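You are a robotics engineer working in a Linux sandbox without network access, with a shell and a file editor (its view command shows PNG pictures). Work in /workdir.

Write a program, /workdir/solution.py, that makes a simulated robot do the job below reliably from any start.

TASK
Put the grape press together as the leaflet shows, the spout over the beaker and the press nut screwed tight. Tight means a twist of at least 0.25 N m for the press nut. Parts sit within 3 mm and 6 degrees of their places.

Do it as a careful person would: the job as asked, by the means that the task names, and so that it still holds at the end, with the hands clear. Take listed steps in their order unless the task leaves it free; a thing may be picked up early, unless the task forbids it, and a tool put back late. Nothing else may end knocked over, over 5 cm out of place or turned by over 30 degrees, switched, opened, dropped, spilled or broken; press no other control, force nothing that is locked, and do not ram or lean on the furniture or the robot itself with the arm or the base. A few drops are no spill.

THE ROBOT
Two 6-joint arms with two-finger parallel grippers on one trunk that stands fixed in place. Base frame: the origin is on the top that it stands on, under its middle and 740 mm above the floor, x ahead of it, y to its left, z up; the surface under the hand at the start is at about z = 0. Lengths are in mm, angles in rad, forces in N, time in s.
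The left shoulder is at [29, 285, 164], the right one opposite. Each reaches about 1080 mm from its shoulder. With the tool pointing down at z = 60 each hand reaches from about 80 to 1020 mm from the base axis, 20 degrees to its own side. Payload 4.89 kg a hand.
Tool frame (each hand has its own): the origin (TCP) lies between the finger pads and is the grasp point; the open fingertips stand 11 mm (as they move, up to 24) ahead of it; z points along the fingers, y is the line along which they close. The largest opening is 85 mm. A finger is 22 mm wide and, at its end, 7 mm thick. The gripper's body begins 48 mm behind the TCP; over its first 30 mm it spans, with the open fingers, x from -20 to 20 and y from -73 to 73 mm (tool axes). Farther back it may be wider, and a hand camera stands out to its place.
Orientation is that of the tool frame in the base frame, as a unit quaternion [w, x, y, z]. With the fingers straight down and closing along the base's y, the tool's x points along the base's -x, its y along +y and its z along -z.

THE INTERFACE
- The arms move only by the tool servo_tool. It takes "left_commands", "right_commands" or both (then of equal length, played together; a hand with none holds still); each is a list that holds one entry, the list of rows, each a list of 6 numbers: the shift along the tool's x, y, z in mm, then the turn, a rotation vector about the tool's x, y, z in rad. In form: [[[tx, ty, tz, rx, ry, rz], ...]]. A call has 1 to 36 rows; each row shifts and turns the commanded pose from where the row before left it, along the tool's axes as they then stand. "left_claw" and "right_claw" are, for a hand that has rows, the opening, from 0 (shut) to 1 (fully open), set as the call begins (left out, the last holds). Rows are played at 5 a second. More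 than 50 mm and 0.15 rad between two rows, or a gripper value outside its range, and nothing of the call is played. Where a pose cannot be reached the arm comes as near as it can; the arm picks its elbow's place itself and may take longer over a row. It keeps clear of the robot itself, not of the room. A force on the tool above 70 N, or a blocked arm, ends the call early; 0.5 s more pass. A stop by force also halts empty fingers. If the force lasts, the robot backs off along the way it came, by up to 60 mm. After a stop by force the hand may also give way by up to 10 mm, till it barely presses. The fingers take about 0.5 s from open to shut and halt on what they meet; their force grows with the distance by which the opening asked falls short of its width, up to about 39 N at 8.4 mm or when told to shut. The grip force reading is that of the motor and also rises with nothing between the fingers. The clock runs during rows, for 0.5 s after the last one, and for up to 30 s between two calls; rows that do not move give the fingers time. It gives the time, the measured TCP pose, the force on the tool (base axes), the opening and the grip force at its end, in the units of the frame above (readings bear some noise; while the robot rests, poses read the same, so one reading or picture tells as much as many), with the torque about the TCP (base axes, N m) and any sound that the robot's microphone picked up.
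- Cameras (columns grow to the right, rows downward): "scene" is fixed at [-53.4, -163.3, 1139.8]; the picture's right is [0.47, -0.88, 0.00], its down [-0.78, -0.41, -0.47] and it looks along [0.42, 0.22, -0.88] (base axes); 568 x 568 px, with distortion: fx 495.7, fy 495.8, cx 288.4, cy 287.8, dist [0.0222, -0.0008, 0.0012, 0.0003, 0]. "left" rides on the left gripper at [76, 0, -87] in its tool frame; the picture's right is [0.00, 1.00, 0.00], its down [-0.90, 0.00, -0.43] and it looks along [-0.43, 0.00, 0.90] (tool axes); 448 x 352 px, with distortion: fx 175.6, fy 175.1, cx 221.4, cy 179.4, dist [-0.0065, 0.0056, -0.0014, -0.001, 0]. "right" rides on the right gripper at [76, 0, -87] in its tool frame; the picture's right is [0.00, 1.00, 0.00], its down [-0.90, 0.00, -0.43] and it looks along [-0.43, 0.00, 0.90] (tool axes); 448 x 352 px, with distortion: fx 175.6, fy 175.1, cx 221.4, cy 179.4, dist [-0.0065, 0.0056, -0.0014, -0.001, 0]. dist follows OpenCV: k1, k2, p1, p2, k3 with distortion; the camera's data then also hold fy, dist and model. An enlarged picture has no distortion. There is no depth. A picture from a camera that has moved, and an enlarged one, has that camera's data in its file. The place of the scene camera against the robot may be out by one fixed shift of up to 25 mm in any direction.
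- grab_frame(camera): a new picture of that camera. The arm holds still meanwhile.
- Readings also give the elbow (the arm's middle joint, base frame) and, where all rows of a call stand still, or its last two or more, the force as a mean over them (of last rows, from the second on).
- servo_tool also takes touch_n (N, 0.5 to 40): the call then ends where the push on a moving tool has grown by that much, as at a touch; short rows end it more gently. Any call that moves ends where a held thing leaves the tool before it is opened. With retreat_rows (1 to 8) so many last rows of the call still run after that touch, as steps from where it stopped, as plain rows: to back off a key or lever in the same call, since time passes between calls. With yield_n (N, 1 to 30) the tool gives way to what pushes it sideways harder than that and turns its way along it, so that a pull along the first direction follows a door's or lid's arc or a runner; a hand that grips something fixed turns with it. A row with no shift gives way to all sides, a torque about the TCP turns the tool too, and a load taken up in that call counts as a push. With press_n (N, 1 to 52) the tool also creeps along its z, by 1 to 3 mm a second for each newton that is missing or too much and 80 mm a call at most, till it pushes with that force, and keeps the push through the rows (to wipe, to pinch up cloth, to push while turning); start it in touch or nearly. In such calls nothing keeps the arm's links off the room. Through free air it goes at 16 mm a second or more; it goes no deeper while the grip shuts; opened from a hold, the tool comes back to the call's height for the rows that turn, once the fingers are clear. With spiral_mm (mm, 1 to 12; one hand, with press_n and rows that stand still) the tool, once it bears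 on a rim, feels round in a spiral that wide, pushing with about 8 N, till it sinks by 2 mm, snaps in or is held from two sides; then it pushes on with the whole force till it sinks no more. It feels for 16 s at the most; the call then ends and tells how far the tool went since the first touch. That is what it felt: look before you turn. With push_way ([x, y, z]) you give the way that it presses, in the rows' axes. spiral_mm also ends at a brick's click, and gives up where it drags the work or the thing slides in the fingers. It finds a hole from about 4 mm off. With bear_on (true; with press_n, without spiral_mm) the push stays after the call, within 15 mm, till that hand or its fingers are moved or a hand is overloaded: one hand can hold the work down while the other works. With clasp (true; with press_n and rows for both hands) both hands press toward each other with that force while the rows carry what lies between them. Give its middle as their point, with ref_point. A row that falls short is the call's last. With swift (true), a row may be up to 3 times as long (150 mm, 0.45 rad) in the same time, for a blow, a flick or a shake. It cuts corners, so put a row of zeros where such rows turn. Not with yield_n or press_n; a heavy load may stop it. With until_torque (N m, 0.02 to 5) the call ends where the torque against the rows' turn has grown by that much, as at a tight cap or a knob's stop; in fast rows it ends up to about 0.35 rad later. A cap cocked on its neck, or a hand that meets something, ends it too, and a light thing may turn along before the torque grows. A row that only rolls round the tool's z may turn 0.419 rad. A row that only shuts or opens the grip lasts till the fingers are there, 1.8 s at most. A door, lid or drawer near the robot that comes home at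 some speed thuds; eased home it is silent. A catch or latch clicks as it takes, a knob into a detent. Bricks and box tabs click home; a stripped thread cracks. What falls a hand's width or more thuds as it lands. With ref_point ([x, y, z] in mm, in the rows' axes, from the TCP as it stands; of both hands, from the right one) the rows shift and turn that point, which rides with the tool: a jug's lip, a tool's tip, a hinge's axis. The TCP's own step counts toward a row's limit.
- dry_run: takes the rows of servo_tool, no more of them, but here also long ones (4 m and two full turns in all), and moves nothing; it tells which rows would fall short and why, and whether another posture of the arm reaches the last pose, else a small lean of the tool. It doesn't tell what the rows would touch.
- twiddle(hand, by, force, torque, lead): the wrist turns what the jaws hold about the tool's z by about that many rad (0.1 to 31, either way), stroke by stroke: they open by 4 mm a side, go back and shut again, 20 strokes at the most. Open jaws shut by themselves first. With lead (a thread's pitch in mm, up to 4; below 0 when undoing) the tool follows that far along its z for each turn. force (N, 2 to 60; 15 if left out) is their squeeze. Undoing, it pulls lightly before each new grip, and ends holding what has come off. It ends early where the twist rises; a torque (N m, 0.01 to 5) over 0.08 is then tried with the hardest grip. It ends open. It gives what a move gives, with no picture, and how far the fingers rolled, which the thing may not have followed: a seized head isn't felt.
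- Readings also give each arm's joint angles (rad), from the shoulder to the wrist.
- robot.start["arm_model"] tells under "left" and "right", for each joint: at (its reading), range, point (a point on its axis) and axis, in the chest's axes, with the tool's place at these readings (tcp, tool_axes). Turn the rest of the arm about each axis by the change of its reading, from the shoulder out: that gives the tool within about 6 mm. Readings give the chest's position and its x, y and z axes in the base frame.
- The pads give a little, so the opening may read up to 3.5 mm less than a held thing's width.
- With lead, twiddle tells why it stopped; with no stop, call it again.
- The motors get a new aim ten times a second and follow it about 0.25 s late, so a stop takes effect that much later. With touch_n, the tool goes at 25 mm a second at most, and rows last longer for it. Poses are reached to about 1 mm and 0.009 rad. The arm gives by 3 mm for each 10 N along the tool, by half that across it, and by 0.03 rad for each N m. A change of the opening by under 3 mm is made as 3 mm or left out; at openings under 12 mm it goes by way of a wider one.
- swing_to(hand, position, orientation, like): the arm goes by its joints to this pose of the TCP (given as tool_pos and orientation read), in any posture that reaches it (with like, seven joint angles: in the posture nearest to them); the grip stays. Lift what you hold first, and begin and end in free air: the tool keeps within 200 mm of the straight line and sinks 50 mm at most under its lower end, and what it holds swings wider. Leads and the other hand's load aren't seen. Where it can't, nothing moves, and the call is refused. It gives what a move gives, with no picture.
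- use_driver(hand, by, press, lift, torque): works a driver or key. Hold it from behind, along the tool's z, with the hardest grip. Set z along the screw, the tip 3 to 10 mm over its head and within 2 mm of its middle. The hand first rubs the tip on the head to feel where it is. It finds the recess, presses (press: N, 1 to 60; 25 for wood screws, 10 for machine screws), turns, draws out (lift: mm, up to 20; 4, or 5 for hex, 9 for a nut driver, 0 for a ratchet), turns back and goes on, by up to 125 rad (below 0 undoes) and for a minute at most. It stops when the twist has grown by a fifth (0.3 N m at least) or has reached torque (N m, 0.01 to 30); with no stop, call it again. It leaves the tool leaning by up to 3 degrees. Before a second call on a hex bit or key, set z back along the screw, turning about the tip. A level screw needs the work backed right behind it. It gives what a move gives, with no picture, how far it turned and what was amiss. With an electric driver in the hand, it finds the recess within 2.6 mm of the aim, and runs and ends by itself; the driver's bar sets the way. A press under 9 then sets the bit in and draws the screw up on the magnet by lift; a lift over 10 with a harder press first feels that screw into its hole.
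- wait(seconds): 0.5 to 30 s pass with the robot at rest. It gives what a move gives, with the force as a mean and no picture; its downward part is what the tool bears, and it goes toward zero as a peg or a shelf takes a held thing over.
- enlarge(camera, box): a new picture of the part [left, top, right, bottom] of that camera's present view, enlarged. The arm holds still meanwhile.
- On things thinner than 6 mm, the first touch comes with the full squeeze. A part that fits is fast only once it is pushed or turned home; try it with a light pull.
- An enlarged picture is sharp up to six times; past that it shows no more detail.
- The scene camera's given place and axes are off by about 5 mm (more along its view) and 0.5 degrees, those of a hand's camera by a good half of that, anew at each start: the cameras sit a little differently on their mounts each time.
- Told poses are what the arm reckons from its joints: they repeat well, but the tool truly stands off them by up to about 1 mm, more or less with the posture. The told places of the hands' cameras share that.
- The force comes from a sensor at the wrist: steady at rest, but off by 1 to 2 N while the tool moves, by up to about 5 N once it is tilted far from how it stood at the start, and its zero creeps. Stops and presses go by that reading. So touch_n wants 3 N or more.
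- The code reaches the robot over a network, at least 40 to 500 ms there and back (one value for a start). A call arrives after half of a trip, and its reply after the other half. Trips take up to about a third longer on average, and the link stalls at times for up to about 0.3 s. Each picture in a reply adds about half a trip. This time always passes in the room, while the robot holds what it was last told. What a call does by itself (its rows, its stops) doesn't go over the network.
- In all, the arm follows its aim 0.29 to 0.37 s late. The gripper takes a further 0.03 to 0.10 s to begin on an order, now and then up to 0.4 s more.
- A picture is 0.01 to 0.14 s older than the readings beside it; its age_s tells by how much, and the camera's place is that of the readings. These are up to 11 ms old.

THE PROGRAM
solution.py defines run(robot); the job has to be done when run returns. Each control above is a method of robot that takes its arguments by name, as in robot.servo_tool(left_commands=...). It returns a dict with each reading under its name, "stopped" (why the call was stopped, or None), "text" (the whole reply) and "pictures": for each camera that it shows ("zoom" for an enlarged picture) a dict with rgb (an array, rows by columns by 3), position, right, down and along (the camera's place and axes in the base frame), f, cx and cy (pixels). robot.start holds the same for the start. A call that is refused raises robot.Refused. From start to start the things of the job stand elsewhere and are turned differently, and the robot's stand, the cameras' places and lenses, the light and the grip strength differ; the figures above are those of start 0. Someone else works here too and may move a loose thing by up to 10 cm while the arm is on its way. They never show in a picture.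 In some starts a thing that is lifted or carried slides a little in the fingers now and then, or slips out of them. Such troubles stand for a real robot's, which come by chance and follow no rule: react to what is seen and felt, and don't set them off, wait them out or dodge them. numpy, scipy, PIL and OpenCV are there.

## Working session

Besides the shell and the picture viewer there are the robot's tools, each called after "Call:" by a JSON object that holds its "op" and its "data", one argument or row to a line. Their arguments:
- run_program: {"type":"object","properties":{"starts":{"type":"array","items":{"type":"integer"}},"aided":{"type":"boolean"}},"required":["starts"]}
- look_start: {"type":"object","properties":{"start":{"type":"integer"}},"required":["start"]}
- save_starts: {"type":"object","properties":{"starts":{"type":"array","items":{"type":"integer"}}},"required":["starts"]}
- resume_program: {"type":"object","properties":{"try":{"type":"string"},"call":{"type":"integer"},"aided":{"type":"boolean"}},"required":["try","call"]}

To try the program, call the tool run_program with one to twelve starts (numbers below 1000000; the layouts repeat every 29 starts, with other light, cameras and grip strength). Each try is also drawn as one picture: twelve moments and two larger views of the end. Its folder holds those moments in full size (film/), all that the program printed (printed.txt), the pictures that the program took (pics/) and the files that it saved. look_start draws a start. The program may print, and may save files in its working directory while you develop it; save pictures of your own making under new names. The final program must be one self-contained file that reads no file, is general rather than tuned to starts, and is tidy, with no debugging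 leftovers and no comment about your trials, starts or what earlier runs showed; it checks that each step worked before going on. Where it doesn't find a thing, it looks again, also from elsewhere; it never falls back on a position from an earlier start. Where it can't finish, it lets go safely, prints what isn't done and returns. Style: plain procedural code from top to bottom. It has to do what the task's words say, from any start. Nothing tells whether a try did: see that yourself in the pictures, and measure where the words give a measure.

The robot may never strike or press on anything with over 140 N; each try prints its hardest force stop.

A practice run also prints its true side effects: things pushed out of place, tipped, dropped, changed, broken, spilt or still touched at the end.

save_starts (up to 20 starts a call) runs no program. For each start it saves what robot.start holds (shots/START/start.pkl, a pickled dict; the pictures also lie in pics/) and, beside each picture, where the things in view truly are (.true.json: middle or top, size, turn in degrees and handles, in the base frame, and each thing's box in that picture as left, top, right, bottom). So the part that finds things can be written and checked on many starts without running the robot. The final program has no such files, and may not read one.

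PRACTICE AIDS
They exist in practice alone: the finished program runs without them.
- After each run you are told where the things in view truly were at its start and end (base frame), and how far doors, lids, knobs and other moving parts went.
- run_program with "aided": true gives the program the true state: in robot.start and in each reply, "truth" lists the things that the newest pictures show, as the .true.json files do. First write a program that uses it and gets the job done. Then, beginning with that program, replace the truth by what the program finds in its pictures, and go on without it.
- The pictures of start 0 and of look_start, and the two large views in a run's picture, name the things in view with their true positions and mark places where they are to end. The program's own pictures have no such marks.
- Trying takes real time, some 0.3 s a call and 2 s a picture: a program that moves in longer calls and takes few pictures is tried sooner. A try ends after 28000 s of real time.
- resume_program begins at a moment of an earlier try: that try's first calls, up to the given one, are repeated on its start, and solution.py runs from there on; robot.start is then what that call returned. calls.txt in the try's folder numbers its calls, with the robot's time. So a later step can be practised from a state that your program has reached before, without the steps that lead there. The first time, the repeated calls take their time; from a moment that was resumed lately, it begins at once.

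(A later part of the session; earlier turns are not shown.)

```bash
cd /workdir && cat src/e_job.py
```

```text
# ---------------------------------------------------------------- gripping

def grips(point, width, reach, leans=(0.0,), spins=(0,), cants=(0.0,), cost=0.0):
    """Grips at a point of a part, with its width there and how far the pads reach past the point.

    The tool leans about the line along which it closes, is canted across that, and spins about the part's axis.
    """
    return [{"grip": turn(z=np.radians(spin)) @ shift(*point) @ turn(x=cant) @ turn(y=lean) @ DOWN
             @ shift(z=reach - fingertip(width)), "width": width, "reach": reach, "cost": cost}
            for lean in leans for spin in spins for cant in cants]


def both_ways(*angles):
    return [way * angle for angle in angles for way in (1, -1)]


# The grips that take a part to its seat. The pan is not gripped near its spout.
GRIPS = {
    "beaker": grips((0, 0, 46), 52, 26, (0, *both_ways(0.3, 0.6, 1.1))),
    "pan": [each for y in (78, -78) for each in grips((0, y, 25), 3.3, 17.5, spins=range(0, 360, 36))
            if each["grip"][0, 3] < 60],
    "strainer": grips((0, 0, 17), 24, 7.7, (-0.7, 0.96)),
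    "stave": grips((0, 0, 100), 9, 11),
    "hoop": [each for y in (55, -55) for each in grips((0, y, 18), 18, 11, (0.5, 0.65, 0.8, -0.5))],
    "plate": grips((0, 0, 55), 32, 12),
    "block": grips((0, 0, 22), 50, 14, (0, *both_ways(0.25, 0.45))),
    "washer": grips((0, 0, 5), 40, 4.4) + [each for way in (1, -1)
                                           for each in grips((-4 * way, 0, 5), 40, 3, (0.3 * way, 0.55 * way))],
    "nut": grips((0, 0, 24), 30, 14, (0, *both_ways(0.45, 0.9)), (0, 25, -25)),
}

# Grips that only serve to bring an awkwardly lying part to a better place.
STOPGAPS = {
    "beaker": grips((0, 0, 25), 52, 8, both_ways(0.5, 0.9, 1.3)),
    "pan": [],
    "strainer": grips((0, 0, 17), 24, 9, (0, *both_ways(0.35))),
    "stave": grips((0, 0, 100), 9, 11, (0, *both_ways(0.3))) + grips((0, 0, 100), 26, 12, (0, *both_ways(0.3)), (90,))
    + [each for z in (85, 65, 40, 20) for each in grips((0, 0, z), 9, 0, both_ways(0.4, 0.7, 1.0, 1.57))]
    + [each for z in (85, 70, 55, 35, 20) for lean in both_ways(0.5, 0.7, 0.85, 1.0, 1.25, 1.57) for depth in (3, 9)
       for each in grips((0, 0, z), 26, (depth - 11 * np.cos(lean)) / abs(np.sin(lean)), (lean,), (90,), cost=3 / depth)],
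    "hoop": [each for y in (55, -55) for each in grips((0, y, 18), 18, 11, (0, 0.25, -0.25, 1.0, -0.8))],
    "plate": grips((0, 0, 55), 32, 16, both_ways(0.4, 0.8)) + grips((0, 0, 40), 32, 8, both_ways(1.3, 1.57)),
    "block": grips((0, 0, 22), 50, 12, both_ways(0.65, 0.85, 1.05)) + grips((0, 0, 11), 50, 6, both_ways(1.2, 1.57)),
    "washer": [each for way in (1, -1) for each in grips((-4 * way, 0, 5), 40, 2, (0.8 * way,))],
    "nut": [each for x in (32, -32) for each in grips((x, 0, 21), 10, 11, (0, *both_ways(0.4)))
            + grips((x, 0, 15.6), 10, 4, (0, *both_ways(0.3)), cants=both_ways(0.6, 0.95, 1.2))]
    + grips((0, 0, 12), 24, -5, cants=both_ways(1.45, 1.57, 1.7), cost=1)
    + grips((0, 0, 12), 24, 4, (0, *both_ways(0.5)), cants=both_ways(1.57)),
}


def way_up(tool):
    """The way that leads up between the pads."""
    return unit([0, 0, 1] - tool[2, 1] * tool[:3, 1])


def count_alike(pose, others):
    return sum(apart(pose, other) < 25 and angle_between(pose, other) < 0.33 for other in others)


def slant_of(tool):
    return np.pi - tilt_of(tool)


def cost_of(hand, tool, held, maps):
    """How awkward a pose of the tool is: 0 with plenty of room, 20 and more where it would hit something."""
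    if slant_of(tool) > 1.27 or (effort := strain(hand, tool)) > MOST_STRAIN:
        return 20.0
    points = hand_points(hand, tool, held)
    where = cells(points)
    beyond = points[points[:, 2] < UNKNOWN_TOP, 0].max(initial=0.0) - max(tool[0, 3] + 25, WORK_DEPTH)
    return (sum(cost for heights, cost in maps if (points[:, 2] < heights[where]).any()) + 3 * effort
            + max(0.0, beyond) / 40 + abs(roll_of(hand, tool)) / 10 + 2 * count_alike(tool, STATE["tried"]))


def spare_seats(name, pose, grip, heights):
    """Poses in which a part may be set aside with a grip, each with a cost.

    A stave goes into the rack or flat on a mat. Other parts go on a mat: upright, or so nearly upright that they
    settle on their foot, or on their side if they lie so already.
    """
    def free(seat, level):
        return heights[cells(moved(seat, BODIES[name][::7]))].max() < level + 3

    seats, tilts = [], (0.0, 0.35, 1.57) if tilt_of(pose) > 1 else (0.0, 0.35)
    if name == "stave":
        slots = [STATE["rack"] @ shift(x, y) @ turn(z=end) for x, y in RACK_PLACES for end in (0, np.pi)]
        seats, tilts = [(0.0, slot) for slot in slots if free(slot, RACK_TOP)], (1.57,)
    axis = unit(np.cross(grip[:3, 2], (0, 0, -1)) + 0.001 * grip[:3, 1])
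    for tilt in tilts:
        lying = turn(*tilt * axis)
        lying = shift(*-middle_of(name, lying)[:2], -moved(lying, BODIES[name])[:, 2].min()) @ lying
        for (room, spot), angle in itertools.product(STATE["clear"]["left"] + STATE["clear"]["right"], AROUND[::2]):
            seat = spot @ turn(z=np.radians(angle)) @ lying
            if free(seat, MAT_TOP):
                seats.append((3 * tilt + 60 / room, seat))
    return seats


def moves_for(hand, name, pose, seat):
    """The ways for a hand to take a part, each with its cost and with the seats that suit it best.

    They lead to the part's seat on the stand or, if seat is None, to a spare one.
    """
    press, things, direct = fitted_parts(STATE["stand"][hand]), loose_things((name, pose)), seat is not None
    heights = height_map(press + things)
    taking = margin_maps(heights, min(MAT_TOP, moved(pose, BODIES[name])[:, 2].min()))
    putting = margin_maps(height_map(things) if direct and name != "beaker" else heights, MAT_TOP)
    poses = [pose] + [pose @ shift(z=SIZES[name][1]) @ turn(x=np.pi)] * (name in REVERSIBLE)
    poses = [each @ turn(z=np.radians(angle)) for each in poses for angle in SAME_TURNS.get(name, AROUND)]
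    moves = []
    for way in GRIPS[name] if direct else STOPGAPS[name]:
        grip, fingers = way["grip"], finger_points(way["width"] + LEEWAY[name][0])
        takes = [(cost, each) for each in poses if (cost := cost_of(hand, each @ grip, fingers, taking)) < 20]
        if not takes:
            continue
        if direct:
            ends = [(0.0, STATE["stand"][hand] @ seat @ turn(z=np.radians(angle))) for angle in SEAT_TURNS.get(name, AROUND)]
        else:
            ends = spare_seats(name, pose, grip, heights)
        ends = [(cost + cost_of(hand, end @ grip, fingers, putting) + 2 * slant_of(end @ grip), end) for cost, end in ends]
        seats = []
        for cost, end in sorted(ends, key=lambda each: each[0]):
            if cost < 20 and len(seats) < 3 and all(angle_between(end, other) + apart(end, other) / 100 > 0.6 for _, other in seats):
                seats.append((cost, end))
        for cost, lying in takes if seats else []:
            cost += way["cost"] + seats[0][0] + length(place_of(lying @ grip) - STATE["shoulder"][hand]) / 300
            moves.append({**way, "cost": cost if direct else cost + 4 + slant_of(lying @ grip) ** 2, "hand": hand, "name": name,
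                          "pose": lying, "direct": direct, "seats": [end for _, end in seats]})
    return moves


def moves_in_order(name, pose, seat):
    """Yields the ways to take a part, the best first. Stopgaps are only worked out where no easy way serves."""
    moves = [] if seat is None else [move for hand in HANDS for move in moves_for(hand, name, pose, seat)]
    yield from sorted([move for move in moves if move["cost"] < 8], key=lambda move: move["cost"])
    moves = [move for move in moves if move["cost"] >= 8] + [move for hand in HANDS for move in moves_for(hand, name, pose, None)]
    yield from sorted(moves, key=lambda move: move["cost"])


def plan_move(name, pose, seat):
    """The best of all ways to take a part that a dry run finds in reach, with the seat that it leads to."""
    refused = {hand: [] for hand in HANDS}
    for move in moves_in_order(name, pose, seat):
        hand, grip, tool = move["hand"], move["grip"], move["pose"] @ move["grip"]
        if len(refused[hand]) < 60 and not count_alike(tool, refused[hand]):
            park(other_hand(hand))
            way = route(hand, tool_pose(hand), shift(*HOVER * way_up(tool)) @ tool)
            way += [shift(-5, y, -3) @ tool for y in (-5, 5)]
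            for end in move["seats"] if in_reach(hand, way) else []:
                put, room = end @ grip, 18 if name == "stave" else 6
                about = [shift(x, y, 35) @ put for x, y in ((-room, room), (room, 0), (-room, -room))]
                if in_reach(hand, way + route(hand, tool, put, (name, inverse(grip))) + about):
                    STATE["tried"] += [tool, put]
                    return {**move, "seat": end}
            refused[hand].append(tool)
    raise RuntimeError("neither hand can take it")


def draw_clear(hand, name, pose):
    """Draws a held part out from under the pan or the collar at an arm's foot; gives its new pose."""
    points = moved(pose, BODIES[name])
    eaves = [(shoulder, COLLAR_RADIUS) for shoulder in STATE["shoulder"].values()]
    eaves += [(place_of(STATE["stand"][hand]), PAN_RADIUS)] * bool(points[:, 2].min() < PLATFORM_TOP - 15)
    up = pose[:3, 2] if name != "stave" and tilt_of(pose) < 0.7 else np.array([0.0, 0.0, 1.0])
    for centre, radius in eaves:
        under = radius + 6 - np.linalg.norm((points - centre)[:, :2], axis=1).min()
        if under > 0:
            out = (middle_of(name, pose) - centre) * [1, 1, 0]
            raised, drawn = shift(*2 * up), shift(*under * unit(out - (out @ up) * up))
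            go(hand, raised @ tool_pose(hand), drawn @ raised @ tool_pose(hand), step=3.0)
            return drawn @ pose
    return pose


def pick_up(move):
    """Takes a part and lifts it clear."""
    hand, name, pose, grip, width, reach = (move[key] for key in ("hand", "name", "pose", "grip", "width", "reach"))
    opening, up = width + LEEWAY[name][0], way_up(pose @ grip)
    travel(hand, shift(*HOVER * up) @ pose @ grip, opening=opening)
    standing = name == "stave" and tilt_of(pose) < 0.2
    radius, half = SIZES[name][0], SIZES[name][1] / 2
    view = look(hand, moved(pose, (0, 0, 80 if standing else half)), min(radius if standing else max(radius, half), 85) + 20)
    loose = (3, 3, 0.3, 0.01, 0.01, 0.01) if name == "stave" else (3, 3, 0.7, 0.01, 0.01, 0.02)
    pose, score = best_fit(name, [pose], [view], 4, loose, [("bars", STATE["rack"])])
    if score < 0.3:
        raise RuntimeError(f"the {name} is no longer where it was")
    settle(hand, shift(*(max(reach, 6) + 10) * up) @ pose @ grip)
    if feel(hand, pose @ grip, 4.0, 5.0):
        if apart(tool_pose(hand), pose @ grip) > max(4, reach / 2):
            raise RuntimeError(f"the fingers met something beside the {name}")
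        # The fingertips come forward as they shut.
        go(hand, shift(*(fingertip(width) - fingertip(opening) + 0.5) * up) @ tool_pose(hand))
        grip = inverse(pose) @ tool_pose(hand)
    set_opening(hand, 0.0)
    if not max(width - 5, 1.5) < opening_of(hand) < width + 3:
        raise RuntimeError(f"the fingers missed the {name}")
    STATE["loose"] = [part for part in STATE["loose"] if not same_thing(part[1:], (name, pose))]
    for staves in ("staves", "strays"):
        STATE[staves] = [stave for stave in STATE[staves] if not same_thing(("stave", stave), (name, pose))]
    STATE["load"], STATE["taken"] = (name, inverse(grip)), pose
    STATE["taken"] = draw_clear(hand, name, pose)
    go(hand, shift(*25 * up) @ tool_pose(hand), step=8.0)


def in_hand(hand):
    """Measures the part between the fingers, where it may have slid. Gives its pose in the tool frame, and the view."""
    (name, held), tool = STATE["load"], tool_pose(hand)
    radius, half = SIZES[name][0], SIZES[name][1] / 2
    view = look(hand, moved(tool @ held, (0, 0, half)), min(np.hypot(radius, half), 85) + 12)
    down, by_rim = -tool[2, :3], name in ("pan", "hoop")
    sags = [angle * unit(np.cross(place_of(held), down)) for angle in np.arange(0, 0.21, 0.05)] if by_rim else [np.zeros(3)]
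    flat = name == "stave" and held[2, 2] < -0.99
    loose = (2, 0.3, 2, 0.004, 0.1, 0.002) if flat else (2, 2, 4, 0.1, 0.1, 0.03) if by_rim else (2, 1, 2, 0.03, 0.1, 0.03)

    def fit(slides, asides, swings):
        guesses = [turned_about(shift(*(slide * down + [aside, 0, 0])) @ held, (0, 0, 18), sag + [0, swing, 0])
                   for slide, aside, swing, sag in itertools.product(slides, asides, swings, sags)]
        return best_fit(name, guesses, [{**view, "tool": np.eye(4)}], 0, loose)

    pose, score = fit((0, 3, 6), (0, -2, 2), (0,))
    if score < 0.7:
        wide_pose, wide_score = fit((0, 4, 8), (0, -4, 4), np.arange(-0.5, 0.51, 0.1))
        if wide_score > max(score + 0.08, 0.55):
            pose, score = wide_pose, wide_score
    if score < 0.42:
        raise RuntimeError(f"the {name} is not seen in the fingers")
    if name != "stave" and (length(pose[:3, 2] - held[:3, 2]) > 0.25 or (not by_rim and apart(pose, held) > 10)):
        raise RuntimeError(f"the {name} has turned or slid in the fingers")
    return pose, view


# ---------------------------------------------------------------- putting in place

def socket_seat(hand, seat, view, stave, on_press):
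    """A stave's seat corrected by a new sight of the pan, which has some play on the stand, or of the rack."""
    others = fitted_parts(STATE["stand"][hand])
    if on_press:
        name, known = others.pop([name for name, _ in others].index("pan"))
        guesses, loose = [known @ turn(z=angle) for angle in (0, -0.02, 0.02)], (0.5, 0.5, 0.2, 0.001, 0.001, 0.02)
    else:
        name, known, others = "bars", STATE["rack"], [("stave", pose) for pose in STATE["staves"]]
        guesses, loose = [known], (2, 2, 0.2, 0.001, 0.001, 0.01)
    pose, score = best_fit(name, guesses, [view], 0, loose, others + [("stave", stave)])
    return pose @ inverse(known) @ seat if score > 0.4 else seat


def lower(hand, seat, entry, on_press=True):
    """Brings the held part down to its seat; entry is the height above that at which it meets its guide."""
    def height():
        return tool_pose(hand)[2, 3] - seated[2, 3]

    name, held = STATE["load"]
    goal, slack = entry - 12 if entry > 20 else 0.0, 6.5 if name in ("hoop", "washer") else 2.5
    hover = shift(z=entry + 12 + (25 if name in ("pan", "hoop") else 0))
    if name == "stave" and on_press:
        # Outside of the ring, the stave's foot is not hidden by its neighbours.
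        hover = shift(*15 * unit((seat - STATE["stand"][hand])[:2, 3])) @ hover
    for _ in range(3):
        travel(hand, hover @ seat @ inverse(held))
        pose, view = in_hand(hand)
        if on_press and view["tool"][2, 2] < -0.95 and not stand_is_there(hand, [(name, view["tool"] @ pose)]):
            raise RuntimeError("the stand has moved")
        seated = (socket_seat(hand, seat, view, view["tool"] @ pose, on_press) if name == "stave" else seat) @ inverse(pose)
        # The plate has to drop its last bit, as the palm would meet the spindle.
        lowest = max(0.0, PALM_LIMIT - seated[2, 3]) if name == "plate" else 0.0
        settle(hand, shift(z=entry + 4) @ seated)
        feel(hand, shift(z=goal - 3) @ seated, 2.0, 5.0)
        if height() > goal + slack:
            play(hand, [STILL], press_n=8, spiral_mm=4, push_way=[float(way) for way in -tool_pose(hand)[2, :3]])
            seated = shift(z=-height()) @ tool_pose(hand)
        if goal + slack > height() > lowest + 6:
            feel(hand, shift(z=lowest or 5) @ seated, 10.0, 10.0)
        if goal and not lowest and height() < 8:
            feel(hand, shift(z=-4) @ seated, 1.5, 4.0)
        if height() < lowest + slack:
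            return
        if feel(hand, shift(z=entry + 12 - height()) @ tool_pose(hand), 5.0, 10.0):
            STATE["load"] = None
            break
    raise RuntimeError(f"the {name} would not go on")


def set_down(hand, pose):
    """Sets the held part down on the table or, if it is an upright stave, in the rack."""
    name, held = STATE["load"]
    if name == "stave" and tilt_of(pose) < 0.2:
        lower(hand, pose, RACK_TOP - MAT_TOP, on_press=False)
    else:
        travel(hand, shift(z=40) @ pose @ inverse(held))
        feel(hand, shift(z=-6) @ pose @ inverse(held), 3.0, 5.0)


def let_go(hand, name):
    if STATE["load"]:
        STATE["load"], STATE["released"] = None, place_of(tool_pose(hand))
    if STATE["reply"][hand + "_gripper_force"] > 5:
        set_opening(hand, opening_of(hand) + LEEWAY[name][1])
    tool = shift(*30 * way_up(tool_pose(hand))) @ tool_pose(hand)
    go(hand, tool, step=8.0)
    if tool[2, 3] < VIEW_HEIGHT + 30:
        go(hand, shift(z=max(VIEW_HEIGHT - tool[2, 3], 10)) @ tool)


def make_move(move, entry=0.0):
    pick_up(move)
    if move["direct"]:
        lower(move["hand"], move["seat"], entry)
    else:
        set_down(move["hand"], move["seat"])
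    let_go(move["hand"], move["name"])


def recover(hand, name):
    """After a trouble: puts a part that is still held back where it was taken, and raises the hand."""
    try:
        if STATE["load"]:
            set_opening(hand, 0.0)
            if opening_of(hand) > 1.5:
                set_down(hand, STATE["taken"])
    except RuntimeError as trouble:
        print(f"{name}: {trouble}")
    try:
        let_go(hand, name)
    except RuntimeError as trouble:
        print(f"{name}: {trouble}")


def look_at_seat(hand, name, seat, slant=0.3):
    """Measures from two sides what is on a part's seat. Gives the pose that fits best, and its support.

    Both poses are in the stand's frame.
    """
    middle, radius = moved(seat, (0, 0, SIZES[name][1] * 0.7)), min(SIZES[name][0], 95) + 15
    views = [look_down_on(hand, moved(STATE["stand"][hand], middle), radius, slant=slant)]
    if not stand_is_there(hand):
        measure_stand()
        views = [look_down_on(hand, moved(STATE["stand"][hand], middle), radius, slant=slant)]
    stand = STATE["stand"][hand]
    views.append(look_down_on(hand, moved(stand, middle), radius, views, slant=slant))
    others = fitted_parts(stand)
    if name == "stave":
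        guesses = [stand @ seat @ turn(x, y) for x in (0, 0.025, -0.025, 0.05, -0.05) for y in (0, 0.02, -0.02)]
        pose, score = best_fit(name, guesses, views, 0, (0.9, 0.9, 2, 0.003, 0.003, 0.02), others, keep=4)
    else:
        turns = {"nut": range(0, 180, 6), "pan": range(-18, 18, 3)}.get(name, [0])
        guesses, loose = [stand @ seat @ turn(z=np.radians(angle)) for angle in turns], (2, 2, 3, 0.03, 0.03, 0.05)
        pose, score = best_fit(name, guesses, views, 3, loose, others)
        if name == "pan":
            pose, score = best_fit(name, [red_way(views[0], pose, SOCKET_ANGLES, SPOUT)], views, 0, loose, others)
    return inverse(stand) @ pose, score


def sits(name, pose, seat):
    """Whether a part is on its seat. A stave is judged by its foot, as it has some play until the hoop is on."""
    if name == "stave":
        return apart(pose, seat) < 4 and angle_between(pose, seat) < np.radians(7)
    middle = shift(z=SIZES[name][1] / 2)
    angle = angle_between(pose, seat) if name == "pan" else tilt_of(inverse(seat) @ pose)
    return apart(pose @ middle, seat @ middle) < 2.8 and angle < np.radians(5)


def seat_of(name, number):
    """A part's seat in the stand's frame, and the height above it at which the part meets its guide."""
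    if name == "beaker":
        return shift(RECESS_X, 0, RECESS_FLOOR), 5.0
    if name == "stave":
        pan = dict(STATE["fitted"])["pan"]
        socket = turn(z=heading_of(pan) + SOCKET_ANGLES[number]) @ shift(SOCKET_RADIUS, 0, SOCKET_FLOOR)
        return shift(*pan[:2, 3]) @ socket @ turn(z=np.pi / 2), 16.0
    height = SEAT_HEIGHTS[name] + number * SIZES[name][1]
    return shift(z=height) @ turn(z=np.pi), 15.0 if name == "hoop" else SPINDLE_TOP - height


def part_on_seat(hand, name, seat, felt):
    """The pose in the stand's frame of a part that is on or near its seat, or None. In doubt, it looks twice."""
    for slant in (0.3, 0.5):
        pose, score = look_at_seat(hand, name, seat, slant)
        there = score > (0.4 if felt or name == "stave" else 0.62)
        if (there and sits(name, pose, seat)) or (not felt and score < 0.3):
            break
    return pose if there else None


def fit_part(name, number):
    """Finds a part, takes it, puts it on its seat and checks it there; tries anew if it is not there."""
    hand = "left" if name in ("beaker", "pan", "hoop", "washer", "nut") else "right"
    (seat, entry), felt, STATE["tried"] = seat_of(name, number), False, []
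    for attempt in range(12):
        try:
            found = part_on_seat(hand, name, seat, felt) if attempt else None
            if found is not None and sits(name, found, seat):
                STATE["fitted"].append((name, found))
                return hand
            if found is not None:
                pose = STATE["stand"][hand] @ found
            else:
                pose = find_stave(attempt) if name == "stave" else find_part(name, hand)
            move = plan_move(name, pose, seat)
            hand, felt = move["hand"], False
            make_move(move, entry)
            felt = move["direct"]
        except RuntimeError as trouble:
            print(f"{name}: {trouble}")
            recover(hand, name)
    raise RuntimeError(f"the {name} could not be put in its place")


# ---------------------------------------------------------------- screwing

NUT_GRIP = GRIPS["nut"][0]["grip"]


def twist_on(hand):
    """The torque with which the hand turns something clockwise, seen from above."""
    return float(STATE["reply"][hand + "_moment"][2])


def turn_nut(hand, nut):
    """Grips the nut's hub and turns it by half turns, then in small steps, until the twist is there."""
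    width, coming = GRIPS["nut"][0]["width"], LEEWAY["nut"][0]
    axis = place_of(STATE["stand"][hand])[:2]
    grips = [shift(*axis, nut[2, 3]) @ turn(z=heading_of(nut) + end) @ NUT_GRIP for end in (0, np.pi)]
    tool = min(grips, key=lambda grip: abs(roll_of(hand, grip) + 0.5))
    travel(hand, shift(z=20) @ tool, opening=width + coming)
    zero, near = twist_on(hand), False
    for _ in range(30):
        if feel(hand, tool, 10.0, 6.0):
            raise RuntimeError("the fingers met the nut's bar")
        set_opening(hand, 0.0)
        if abs(opening_of(hand) - width) > 4:
            raise RuntimeError("the fingers missed the nut")
        while (room := 1.6 - roll_of(hand, tool_pose(hand))) > 0.1:
            if near:
                play(hand, [[0, 0, 0, 0, 0, 0.08], STILL, STILL])
                if twist_on(hand) - zero > NUT_TWIST:
                    return
                near = twist_on(hand) - zero > 0.12
            else:
                count = int(np.ceil(room / 0.27))
                stopped = play(hand, [[0, 0, 0, 0, 0, room / count]] * count, press_n=4, until_torque=0.15)
                near = stopped is not None or twist_on(hand) - zero > 0.12
        here = tool_pose(hand)
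        tool = tool_at(hand, (*axis, here[2, 3]), roll=roll_of(hand, here) - np.pi)
        back = [[0, 0, 0, 0, 0, -np.pi / 8]] * 8
        if play(hand, [STILL] * 3 + [[0, 0, -20, 0, 0, 0], STILL] + back, width + coming):
            raise RuntimeError("the hand could not turn back")
    raise RuntimeError("the nut does not get tight")


def tighten_nut(hand):
    """Screws the nut down on the washer, and checks that it has got there."""
    (_, nut), seat = STATE["fitted"].pop(), shift(z=NUT_TIGHT_HEIGHT)
    for _ in range(3):
        try:
            turn_nut(hand, STATE["stand"][hand] @ nut)
            tight = True
        except RuntimeError as trouble:
            print(f"nut: {trouble}")
            tight = False
        above = tool_pose(hand)[2, 3] - NUT_GRIP[2, 3] - NUT_TIGHT_HEIGHT
        let_go(hand, "nut")
        nut, score = look_at_seat(hand, "nut", shift(z=np.clip(above - 3, 0, 12)) @ seat)
        if tight and score > 0.4 and sits("nut", nut, seat):
            return
    raise RuntimeError("the nut could not be screwed tight")


# ---------------------------------------------------------------- the job

def clear_beside_stand(hand):
    """Sets aside a part that lies on its side next to the stand, where the press would later leave no room to grip."""
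    for _ in range(4):
        view, taker = survey_side(hand, 370, 330), hand
        seen = [(name, *spots(name, view, press_bodies(hand, board=True), 1)[0]) for name in LOOKS if name != "stand"]
        try:
            for name, score, rough in seen:
                if score > 0.5 and apart(rough, STATE["stand"][hand]) < 160:
                    pose, score = measure(hand, name, rough)
                    if score > 0.55 and tilt_of(pose) > 1:
                        move = plan_move(name, pose, None)
                        taker = move["hand"]
                        make_move(move)
            return
        except RuntimeError as trouble:
            print(f"{name}: {trouble}")
            recover(taker, name)


def survey():
    """Finds the wall, the stand and the rack, calibrates both hand cameras, and makes room beside the stand."""
    STATE["wall"] = find_wall()
    measure_stand()
    note_colour_cast(overview("right", 370, -330))
    find_rack()
    STATE["released"] = place_of(STATE["rack"])
    for hand in HANDS[::-1]:
        clear_beside_stand(hand)


def do_step(name, number):
    if name == "stand":
        survey()
    elif name == "nut":
        tighten_nut(fit_part(name, number))
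    else:
        fit_part(name, number)


def begin(robot):
    start = robot.start
    STATE.update(robot=robot, reply=start, lens=start["pictures"], mount={hand: np.zeros(6) for hand in HANDS},
                 cast={hand: np.zeros(2) for hand in HANDS}, clear={hand: [] for hand in HANDS}, shoulder={},
                 wall=NEAREST_WALL, stand={}, fitted=[], loose=[], rack=None, staves=[], strays=[], tried=[],
                 load=None, taken=None, released=None)
    for hand in HANDS:
        STATE["shoulder"][hand] = np.add(start["arm_model"][hand]["point"][0], start["chest position"])


def run(robot):
    begin(robot)
    to_do = list(STEPS)
    try:
        for hand in HANDS:
            go(hand, shift(z=max(0.0, 400 - tool_pose(hand)[2, 3])) @ tool_pose(hand))
        while to_do:
            do_step(*to_do[0])
            to_do.pop(0)
        print("The press is put together and its nut is tight.")
    except (RuntimeError, robot.Refused) as trouble:
        print(f"Stopped: {trouble}. Not done: {', '.join(name for name, _ in to_do)}.")
    for hand in HANDS:
        try:
            park(hand)
        except (RuntimeError, robot.Refused) as trouble:
            print(f"Not parked: {trouble}.")
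```

```bash
cd /workdir && cat src/z_dev.py; cat my/t7.py; cat my/t8.py; cat my/lg.sh; cat my/sub.py
```

```text
# ================================================================ DEV ONLY
import pickle, time, traceback, glob, os
np.set_printoptions(precision=1, suppress=True, linewidth=200)
DEV = {"views": [], "fits": [], "calls": 0, "out": None}
def log(*a):
    _print(f"[{DEV['calls']} t{STATE['reply']['time_s']:.0f}]", *a, file=DEV["out"], flush=True)
def fmt(p): return f"{place_of(p)} rv{np.degrees(turn_of(p))}"
class Spy:
    def __init__(self, robot): self.r = robot; self.start = robot.start; self.Refused = robot.Refused
    def __getattr__(self, name):
        def f(**k):
            DEV["calls"] += 1
            return getattr(self.r, name)(**k)
        return f
_make_view = make_view
def make_view(hand, picture, tool, opening):
    v = _make_view(hand, picture, tool, opening); v["id"] = len(DEV["views"])
    DEV["views"].append(dict(hand=hand, jpg=cv2.imencode(".png", picture["rgb"])[1], f=picture["f"], cx=picture["cx"], cy=picture["cy"], tool=tool, opening=opening))
    return v
_best_fit = best_fit
def best_fit(name, guesses, views, reach, loose, others=(), **k):
    pose, score = _best_fit(name, guesses, views, reach, loose, others, **k)
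    inh = bool((views[0]["tool"] == np.eye(4)).all())
    DEV["fits"].append(dict(name=name, views=[v["id"] for v in views], pose=pose, score=score, others=list(others), inhand=inh, guess=guesses[0], mount=dict(STATE["mount"])))
    d = inverse(guesses[0]) @ pose
    log(f"fit#{len(DEV['fits'])-1} {name}{' inhand' if inh else ''} v{[v['id'] for v in views]} s{score:.2f} {place_of(pose)} tilt{np.degrees(tilt_of(pose)):.1f} d{fmt(d)}")
    return pose, score
_play = play
def play(hand, rows, opening=None, **o):
    s = _play(hand, rows, opening, **o); r = STATE["reply"]
    short = [k + ':' + str(v)[:90] for k, v in r.items() if "reach" in k or "sound" in k or "heard" in k or "micro" in k]
    if s or o or short or (opening is not None and len(rows) == 1) or rows[0][5] == 0.08:
        log(f"play {hand} n{len(rows)} op{opening} {o} -> {place_of(tool_pose(hand))} F{force_on(hand)} M{r[hand+'_moment']} w{opening_of(hand)} g{r[hand+'_gripper_force']}", (s or "")[:110], short or "")
    return s
_go = go
def go(hand, *poses, **k):
    start = tool_pose(hand)
    try: _go(hand, *poses, **k)
    except RuntimeError:
        log("GOFAIL from", fmt(start), "via", [place_of(p) for p in poses], "at", fmt(tool_pose(hand)), STATE["reply"][hand + "_joint angles"], STATE["reply"]["text"][:500].replace("\n", " | "))
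        raise
_settle = settle
def settle(hand, pose):
    c = DEV["calls"]; _settle(hand, pose); log(f"settle n{DEV['calls']-c} {place_of(tool_pose(hand)) - place_of(pose)} {1000*turn_of(tool_pose(hand) @ inverse(pose))}")
_plan_move = plan_move
def plan_move(name, pose, seat):
    c = DEV["calls"]; t = time.process_time(); m = _plan_move(name, pose, seat); hand = m["hand"]; a = m["pose"] @ m["grip"]; b = m["seat"] @ m["grip"]
    log(f"plan {hand} {name} {'' if m['direct'] else 'STOPGAP '}c{m['cost']:.1f} dry{DEV['calls']-c} cpu{time.process_time()-t:.1f} at{place_of(a)} z{a[:3,2]} roll{roll_of(hand, a):.1f} strain{strain(hand, a):.1f} put{place_of(b)} z{b[:3,2]} roll{roll_of(hand, b):.1f}")
    return m
_note = note_loose_parts
def note_loose_parts(hand, view):
    _note(hand, view); log("loose v%d" % view["id"], " ".join(f"{n[:3]}{s:.1f}({p[0,3]:.0f},{p[1,3]:.0f})" for s, n, p in STATE["loose"]))
_do_step = do_step
def do_step(name, number):
    pickle.dump({k: v for k, v in STATE.items() if k not in ("robot", "reply")}, open(f"state_{STEPS.index((name, number))}.pkl", "wb"))
    log(f"=== STEP {STEPS.index((name, number))} {name} {number}")
    r = _do_step(name, number)
    if name == "stand":
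        log("wall", STATE["wall"], "rack", fmt(STATE["rack"]))
        for h in HANDS: log(h, fmt(STATE["stand"][h]), STATE["mount"][h] * [1, 1, 1, 1000, 1000, 1000])
    return r
_print = print
def print(*a):
    log("PRINT", *a); _print(*[str(x)[:110] for x in a])
_recover = recover
def recover(hand, name):
    log("RECOVER", hand, name, "load" if STATE["load"] else "", opening_of(hand), place_of(tool_pose(hand)), "from", place_of(STATE["taken"]) if STATE["load"] else None)
    _recover(hand, name)
_sightings = sightings
def sightings(name, hand):
    for hand, rough in _sightings(name, hand):
        log("sight", name, hand, place_of(rough)); yield hand, rough
_stray_staves = stray_staves
def stray_staves(views, things):
    R = _stray_staves(views, things)
    DEV["fits"].append(dict(name="stave", views=[v["id"] for v in views], pose=R[0][1], score=R[0][0], others=[t for t in things if t[0] in ("stand", "pan", "stave", "bars")], things=things, inhand=False, mount=dict(STATE["mount"])))
    log(f"stray#{len(DEV['fits'])-1} v{[v['id'] for v in views]}", " ".join(f"{s:.2f}{middle_of('stave', p).round()}t{np.degrees(tilt_of(p)):.0f}" for s, p in R)); return R
_support = support
def support(name, pose, view, others=()):
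    s = _support(name, pose, view, others); DEV.setdefault("sup", []).append(s); return s
_stray_near = stray_near
def stray_near(place):
    p = _stray_near(place); log("stray_near", place, None if p is None else f"{middle_of('stave', p)} tilt{np.degrees(tilt_of(p)):.0f} wide{p[2,0]:.2f}", [round(s, 2) for s in DEV["sup"][-3:]]); return p
_count_staves = count_staves
def count_staves():
    _count_staves(); log("count", len(STATE["staves"]), "fitted", [n for n, _ in STATE["fitted"]].count("stave"), "v", len(DEV["views"]) - 3, " ".join(f"{np.median(DEV['sup'][i:i+3] or [0]):.2f}" for i in range(DEV["mark"], len(DEV["sup"]), 3)))
_dark_slots = dark_slots
def dark_slots(view):
    DEV["mark"] = len(DEV["sup"]); return _dark_slots(view)
_travel = travel
def travel(hand, end, opening=None):
    load = STATE["load"]
    if load and DEV.get("drop"):
        DEV["drop"] = False
        rows = rows_through(hand, route(hand, tool_pose(hand), end, load), 40.0); k = int(DEV["rng"].integers(1, len(rows)))
        play(hand, rows[:k]); log("DROP", load[0], "row", k, "of", len(rows), place_of(tool_pose(hand)))
        play(hand, rows[k:k + 2] + [STILL], opening_of(hand) + 14)
        raise RuntimeError("dropped for a test")
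    _travel(hand, end, opening)
_fit_part = fit_part
def fit_part(name, number):
    DEV.setdefault("rng", np.random.default_rng(int(1000 * STATE["lens"]["left"]["f"]) + SEED))
    DEV["drop"] = DEV["rng"].random() < DROPS.get(name, 0)
    return _fit_part(name, number)
_run = run
def run(robot):
    global STEPS
    DEV["out"] = open("log.txt", "w"); t = time.time(); robot = Spy(robot)
    try:
        if RESUME:
            STATE.update(load=None, taken=None, tried=[], strays=[], clear={h: [] for h in HANDS}, released=np.array([400., -150, 0])); STATE.update(pickle.loads(RESUME[1])); STATE.update(robot=robot, reply=robot.start)
            if EXP: exec(EXP, globals())
            for name, number in STEPS[RESUME[0]:LAST]: do_step(name, number)
        else:
            STEPS = STEPS[:LAST]; _run(robot)
    except Exception:
        log(traceback.format_exc()[-700:]); _print("EXC", traceback.format_exc()[-200:])
    log("end; real", round(time.time() - t), "s")
    pickle.dump({k: DEV[k] for k in ("views", "fits")}, open("dev.pkl", "wb"))
exec(open('/workdir/my/t4.py').read().split("ims=[]")[0])
def st(run,k):
    state(run,k); STATE.update(strays=[],clear={h:[] for h in HANDS}); return load('runs/'+run)
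def show(name,pose,num=0):
    seat,_=seat_of(name,num); t=time.time(); out=[]
    for m in itertools.islice(moves_in_order(name,pose,seat),200):
        out.append(m)
        if len(out)>=2 and (m['direct'] or len(out)==200): break
    print(name,len(out),'cpu',round(time.time()-t,1))
    for m in out[:2]:
        a=m['pose']@m['grip']; b=m['seats'][0]
        print('    ',m['hand'],'D' if m['direct'] else 'S',f"c{m['cost']:.1f} w{m['width']} at",place_of(a).round(),'z',a[:3,2].round(1),'put',place_of(b).round(),f"tilt{tilt_of(b):.2f} slant{slant_of(b@m['grip']):.2f}",len(m['seats']))
if __name__=='__main__':
  for run,k,ids,slots,ov in (('033_start83',12,(101,104,105),[9],103),('033_start86',7,(117,118,119),[3,4,6,7,8,9],120)):
    D=st(run,k); views=[getview(D,i) for i in ids]
    rack=STATE['rack']=[F for F in D['fits'] if F['name']=='bars' and F['views'][0]<=ids[-1] and F['score']>0.6][-1]['pose']
    STATE['staves']=[rack@shift(*RACK_PLACES[i]) for i in slots]
    v=getview(D,ov); note_loose_parts('right',v); note_clear_spots('right',v); print([(round(r),p[:2,3].round()) for r,p in STATE['clear']['right']])
    R=stray_staves(views,fitted_parts(STATE['stand']['right'])+loose_things()); print([(round(s,2),middle_of('stave',p).round()) for s,p in R])
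    show('stave',R[0][1],8)
  D=st('033_start103',19); v=getview(D,149); note_loose_parts('left',v); note_clear_spots('left',v); print([(round(r),p[:2,3].round()) for r,p in STATE['clear']['left']])
  views=[getview(D,150),getview(D,151)]; others=[*fitted_parts(STATE["stand"]['left']), ("bars", STATE["rack"])]; loose=(10, 10, 5, 0.15, 0.15, 0.15)
  t=time.time(); pose,s=best_fit('nut',guesses_at('nut',shift(310,190,36)),views[:1],35,loose,others); print(s,place_of(pose),tilt_of(pose))
  pose,s=best_fit('nut',[pose]+guesses_at('nut',shift(*middle_of('nut',pose))),views,8,loose,others,keep=10); print(s,middle_of('nut',pose),tilt_of(pose),time.time()-t)
  sheet([overlay(v,'nut',pose,others) for v in views],2)
  show('nut',pose)
  show('nut',shift(10,150,14)@pose)
exec(open('/workdir/my/t7.py').read().split("if __name__")[0])
D=st('033_start103',2); v=getview(D,19); note_loose_parts('left',v); note_clear_spots('left',v); print([(round(r),p[:2,3].round()) for r,p in STATE['clear']['left']])
print([(n,round(spots(n,v,press_bodies('left',True),1)[0][0],1),round(apart(spots(n,v,press_bodies('left',True),1)[0][1],STATE['stand']['left']))) for n in LOOKS])
views=[getview(D,150),getview(D,151)]; others=[*fitted_parts(STATE["stand"]['left']), ("bars", STATE["rack"])]; loose=(10, 10, 5, 0.15, 0.15, 0.15)
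pose,s=best_fit('nut',guesses_at('nut',shift(334,179,17)),views,8,loose,others,keep=10); print(s,middle_of('nut',pose),tilt_of(pose))
show('nut',pose)
import re
for s in (69,80,34,102):
  L=open(f'runs/033_start{s}/log.txt').read().split('\n'); D=None; step=0
  for i,l in enumerate(L):
    m=re.search(r'=== STEP (\d+)',l)
    if m: step=int(m[1])
    if ' plan ' in l and step not in range(5,14):
        name=l.split()[4]
        if D is None: D=load(f'runs/033_start{s}')
        state(f'033_start{s}',min(step,19)); STATE.update(strays=[],clear={h:[] for h in HANDS})
        if name=='stave': pose=STATE['staves'][0]
        else:
            F=D['fits'][int(re.search(r'fit#(\d+)',L[i-1])[1])]; pose=F['pose']; STATE['mount']=F['mount']
            v=getview(D,F['views'][0]-1); note_loose_parts(v['hand'],v); note_clear_spots(v['hand'],v)
        m=next(moves_in_order(name,pose,seat_of(name,STEPS[step][1])[0]),None)
        old=re.sub(r' dry.*? at',' ',l.split('plan ')[1]).split(' roll')[0]; old=re.sub(r'\s+',' ',old)
        a=m['pose']@m['grip']
        d=length(np.array([float(x) for x in re.search(r'z\[(.*?)\]',old)[1].split()])-a[:3,2])
        if d>0.15 or m['hand']!=old.split()[0] or m['cost']>7: print(s,old,'| new',m['hand'],m['direct'],round(m['cost'],1),a[:3,2].round(1))
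#!/bin/bash
# usage: lg.sh [run] : compact log
d=${1:-$(ls -d /workdir/runs/* | tail -1)}
grep -v '^  \|^$' $d/log.txt | sed "s/opNone //; s/'touch_n': /t/; s/stopped in row \([0-9]*\) ([a-z]* hand): the force on the tool changed.*now li/TOUCH\1/; s/  */ /g; s/-0\. /0 /g; s/\[ /[/g; s/ \]/]/g; s/play //; s/stopped in row \([0-9]*\) ([a-z]* hand): the force on the tool changed.*/TOUCH\1/; s/ M\[[^]]*\]//"
def sub(f,a,b,n=1):
    s=open(f).read(); assert s.count(a)>=1,(f,a); assert n==0 or s.count(a)==n,(f,a,s.count(a)); open(f,'w').write(s.replace(a,b))
def between(f,a,b,new):
    s=open(f).read(); i=s.index(a); j=s.index(b,i) if b else len(s); open(f,'w').write(s[:i]+new+s[j:])
A,B,C,D,J,Z=['/workdir/src/'+n+'.py' for n in ('a_head','b_motion','c_vision','d_look','e_job','z_dev')]
```

```bash
cd /workdir && cat my/ov.py my/t4.py | head -70; grep -n "nut" runs/033_start103/log.txt | cut -c1-200 | head -40
```

```text
# usage: ov.py run_dir cols scale fit ids... (vN = raw view N)
import sys,glob,pickle
exec(''.join(open(f).read() for f in sorted(glob.glob('/workdir/src/[a-y]_*.py'))))
np.set_printoptions(precision=2,suppress=True,linewidth=200)
def load(d): return pickle.load(open(d+'/dev.pkl','rb'))
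def getview(D,i,inhand=False):
    c=D['views'][i]; rgb=cv2.imdecode(c['jpg'],1); v=make_view(c['hand'],{**c,'rgb':rgb},np.eye(4) if inhand else c['tool'],c['opening']); v['rgb']=rgb; v['id']=i; return v
def overlay(view,name,pose,others=(),im=None,txt=''):
    im=view['rgb'].copy() if im is None else im
    P,W=seen_edges(name,pose,view,others)
    if len(P):
      for u,v in project(view,moved(pose,P)): cv2.circle(im,(int(round(u*16)),int(round(v*16))),9,(0,255,0),-1,cv2.LINE_AA,4)
    cv2.putText(im,txt,(4,16),0,0.55,(255,255,0),1,cv2.LINE_AA); return im
def sheet(ims,cols=4,scale=1,out='/workdir/my/v.png'):
    ims=list(ims)
    while len(ims)%cols: ims.append(0*ims[0])
    im=np.vstack([np.hstack(ims[i:i+cols]) for i in range(0,len(ims),cols)])[...,::-1]
    cv2.imwrite(out,cv2.resize(im,None,fx=scale,fy=scale,interpolation=cv2.INTER_AREA if scale<1 else cv2.INTER_CUBIC))
def fitviews(D,k):
    F=D['fits'][k]; STATE['mount']=dict(F['mount']); return F,[getview(D,i,F['inhand']) for i in F['views']]
if __name__=='__main__':
    D=load(sys.argv[1]); ims=[]
    for a in sys.argv[4:]:
        if a[0]=='v':
            im=getview(D,int(a[1:]))['rgb']; cv2.putText(im,a,(4,16),0,0.55,(255,255,0),1,cv2.LINE_AA); ims.append(im); continue
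        F,vs=fitviews(D,int(a))
        ims+=[overlay(v,F['name'],F['pose'],F['others'],txt=f"#{a} v{v['id']} {F['name']} {F['score']:.2f}") for v in vs]
    sheet(ims,int(sys.argv[2]),float(sys.argv[3]))
exec(open('/workdir/my/ov.py').read().split("if __name__")[0])
import time
def state(run,k):
    STATE.clear(); STATE.update(load=None,taken=None,vacated=[],tried=[]); STATE.update(pickle.load(open(f'runs/{run}/state_{k}.pkl','rb')))
ims=[]
for run,k,ids,slots in (('033_start83',12,(100,101,103),[9]),('033_start83',12,(101,104,105),[9]),('033_start100',13,(106,107,109),[]),('033_start86',7,(117,118,119),[3,4,6,7,8,9])):
    D=load('runs/'+run); state(run,k); views=[getview(D,i) for i in ids]
    rack=[F for F in D['fits'] if F['name']=='bars' and F['views'][0]<=ids[-1] and F['score']>0.6][-1]['pose']
    things=fitted_parts(STATE['stand']['right'])+[('bars',rack)]
    for v in views: add_clues(v,things)
    sl=[rack@shift(x,y,50) for x,y in RACK_PLACES]
    print('slots',np.array([stave_scores(views,np.array([place_of(s@shift(z=-50)@turn(a,b)@shift(z=50)) for a in (-.03,0,.03) for b in(-.02,0,.02)]),np.array([(s@turn(a,b))[:3,:3] for a in (-.03,0,.03) for b in(-.02,0,.02)])).max() for s in sl]))
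    things+=[('stave',rack@shift(*RACK_PLACES[i])) for i in slots]
    t=time.time(); R=stray_staves(views,things)
    print(run,round(time.time()-t,1),[(round(s,2),moved(p,(0,0,50)).round(),round(np.degrees(tilt_of(p)))) for s,p in R])
    ims+=[overlay(v,'stave',R[0][1],things,txt=f"{run} v{v['id']} {R[0][0]:.2f}") for v in views]
sheet(ims,3,0.8)
9:[48 t67] loose v19 was3.5(250,308) hoo1.9(240,508) nut1.5(354,192) bea1.4(504,250) pan1.4(444,404)
26:[86 t118] loose v28 was3.5(250,310) hoo1.9(240,510) nut1.6(354,194) pan1.3(444,406)
47:[123 t174] loose v37 blo7.6(231,-310) blo4.9(237,-162) was3.5(250,310) pla2.3(343,-296) hoo1.9(240,510) nut1.6(354,194) str1.4(333,-132)
212:[460 t660] loose v107 blo7.6(231,-310) blo4.9(237,-162) was3.5(250,308) pla2.3(343,-296) hoo1.9(238,510) nut1.5(310,190)
228:[496 t710] loose v115 blo8.1(231,-311) blo5.5(237,-163) was3.5(250,308) pla2.3(343,-297) nut1.5(310,190)
246:[534 t762] loose v124 blo8.3(231,-311) blo6.0(235,-163) was3.5(250,308) nut1.5(310,190)
264:[571 t813] loose v132 blo7.1(235,-160) was3.5(250,308) nut1.5(310,190)
283:[611 t869] loose v141 was3.5(250,310) nut1.6(310,190)
300:[648 t915] === STEP 19 nut 0
301:[650 t918] loose v149 nut1.5(309,190)
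302:[650 t918] sight nut left [309.1 189.6  36. ]
303:[653 t921] fit#120 nut v[150] s0.57 [330.4 175.7  -4.6] tilt3.9 d[ 21.4 -13.9 -18.6] rv[0.1 3.9 2. ]
304:[656 t926] fit#121 nut v[150, 151] s0.44 [334.4 176.    4.1] tilt2.5 d[3.4 0.2 8.9] rv[ 0.2 -1.3  0.1]
305:[656 t926] PRINT nut: neither hand can take it
306:[656 t926] RECOVER left nut  84.8 [290.5 -23.9 296.4] from None
308:[664 t937] fit#123 nut v[152, 154] s0.22 [394.8  62.1 209.1] tilt3.1 d[-5.3  7.3 -5.9] rv[ 3.5  0.3 88.7]
309:[666 t942] loose v155 nut1.6(310,190)
310:[666 t942] sight nut left [310.4 190.1  36. ]
311:[669 t945] fit#124 nut v[156] s0.60 [332.7 173.6   1.6] tilt9.2 d[ 22.3 -16.5 -12.4] rv[-8.6 -3.3  2.3]
312:[672 t949] fit#125 nut v[156, 157] s0.47 [332.3 175.8   1.2] tilt7.8 d[-0.3  2.2  0. ] rv[ 7.9 10.9  0.3]
313:[672 t949] PRINT nut: neither hand can take it
314:[672 t949] RECOVER left nut  84.8 [292.2 -24.7 294.6] from None
316:[681 t961] fit#127 nut v[158, 160] s0.18 [392.   64.2 213. ] tilt2.4 d[-2.5  5.2 -2.1] rv[ 2.   1.5 63.7]
317:[683 t966] loose v161 nut1.6(310,189)
318:[683 t966] sight nut left [309.5 189.1  36. ]
319:[686 t969] fit#128 nut v[162] s0.60 [332.5 173.8   1.3] tilt7.0 d[ 23.  -15.3 -12.7] rv[-6.5 -2.4  2.4]
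320:[689 t974] fit#129 nut v[162, 163] s0.26 [335.1 175.7  -1.9] tilt6.8 d[ 2.6  2.2 -3.1] rv[ 6.5 -4.5 -0.2]
321:[689 t974] sight nut left [353.5 193.1  36. ]
322:[692 t980] fit#130 nut v[164] s0.61 [336.7 175.6  -2.7] tilt12.4 d[-16.8 -17.5 -16.7] rv[ -3.4 -11.9   2.1]
323:[695 t984] fit#131 nut v[164, 165] s0.39 [333.6 176.1   6.2] tilt7.3 d[-1.1  0.   9.4] rv[1.2 4.9 0.5]
324:[697 t990] loose v166 nut1.3(314,187)
325:[697 t990] sight nut left [314.4 186.7  36. ]
326:[700 t993] fit#132 nut v[167] s0.46 [336.8 171.5  25.7] tilt3.6 d[ 22.3 -15.3  11.7] rv[-3.   2.1 -1.8]
327:[703 t997] fit#133 nut v[167, 168] s0.41 [336.7 175.7  -2.3] tilt8.3 d[  0.8   5.7 -27.7] rv[0.9 5.9 4.1]
328:[703 t997] PRINT nut: neither hand can take it
329:[703 t997] RECOVER left nut  84.8 [416.8  11.2 294.7] from None
331:[712 t1009] fit#135 nut v[169, 171] s0.19 [392.8  61.9 210.6] tilt3.6 d[-3.3  7.5 -4.5] rv[  3.9   1.3 103.5]
332:[714 t1013] loose v172 nut1.4(353,193)
333:[714 t1013] sight nut left [311.3 170.8  36. ]
334:[717 t1016] fit#136 nut v[173] s0.56 [334.3 175.1   5.6] tilt6.0 d[23.   4.3 -8.4] rv[-5.9 -0.8  1.9]
```

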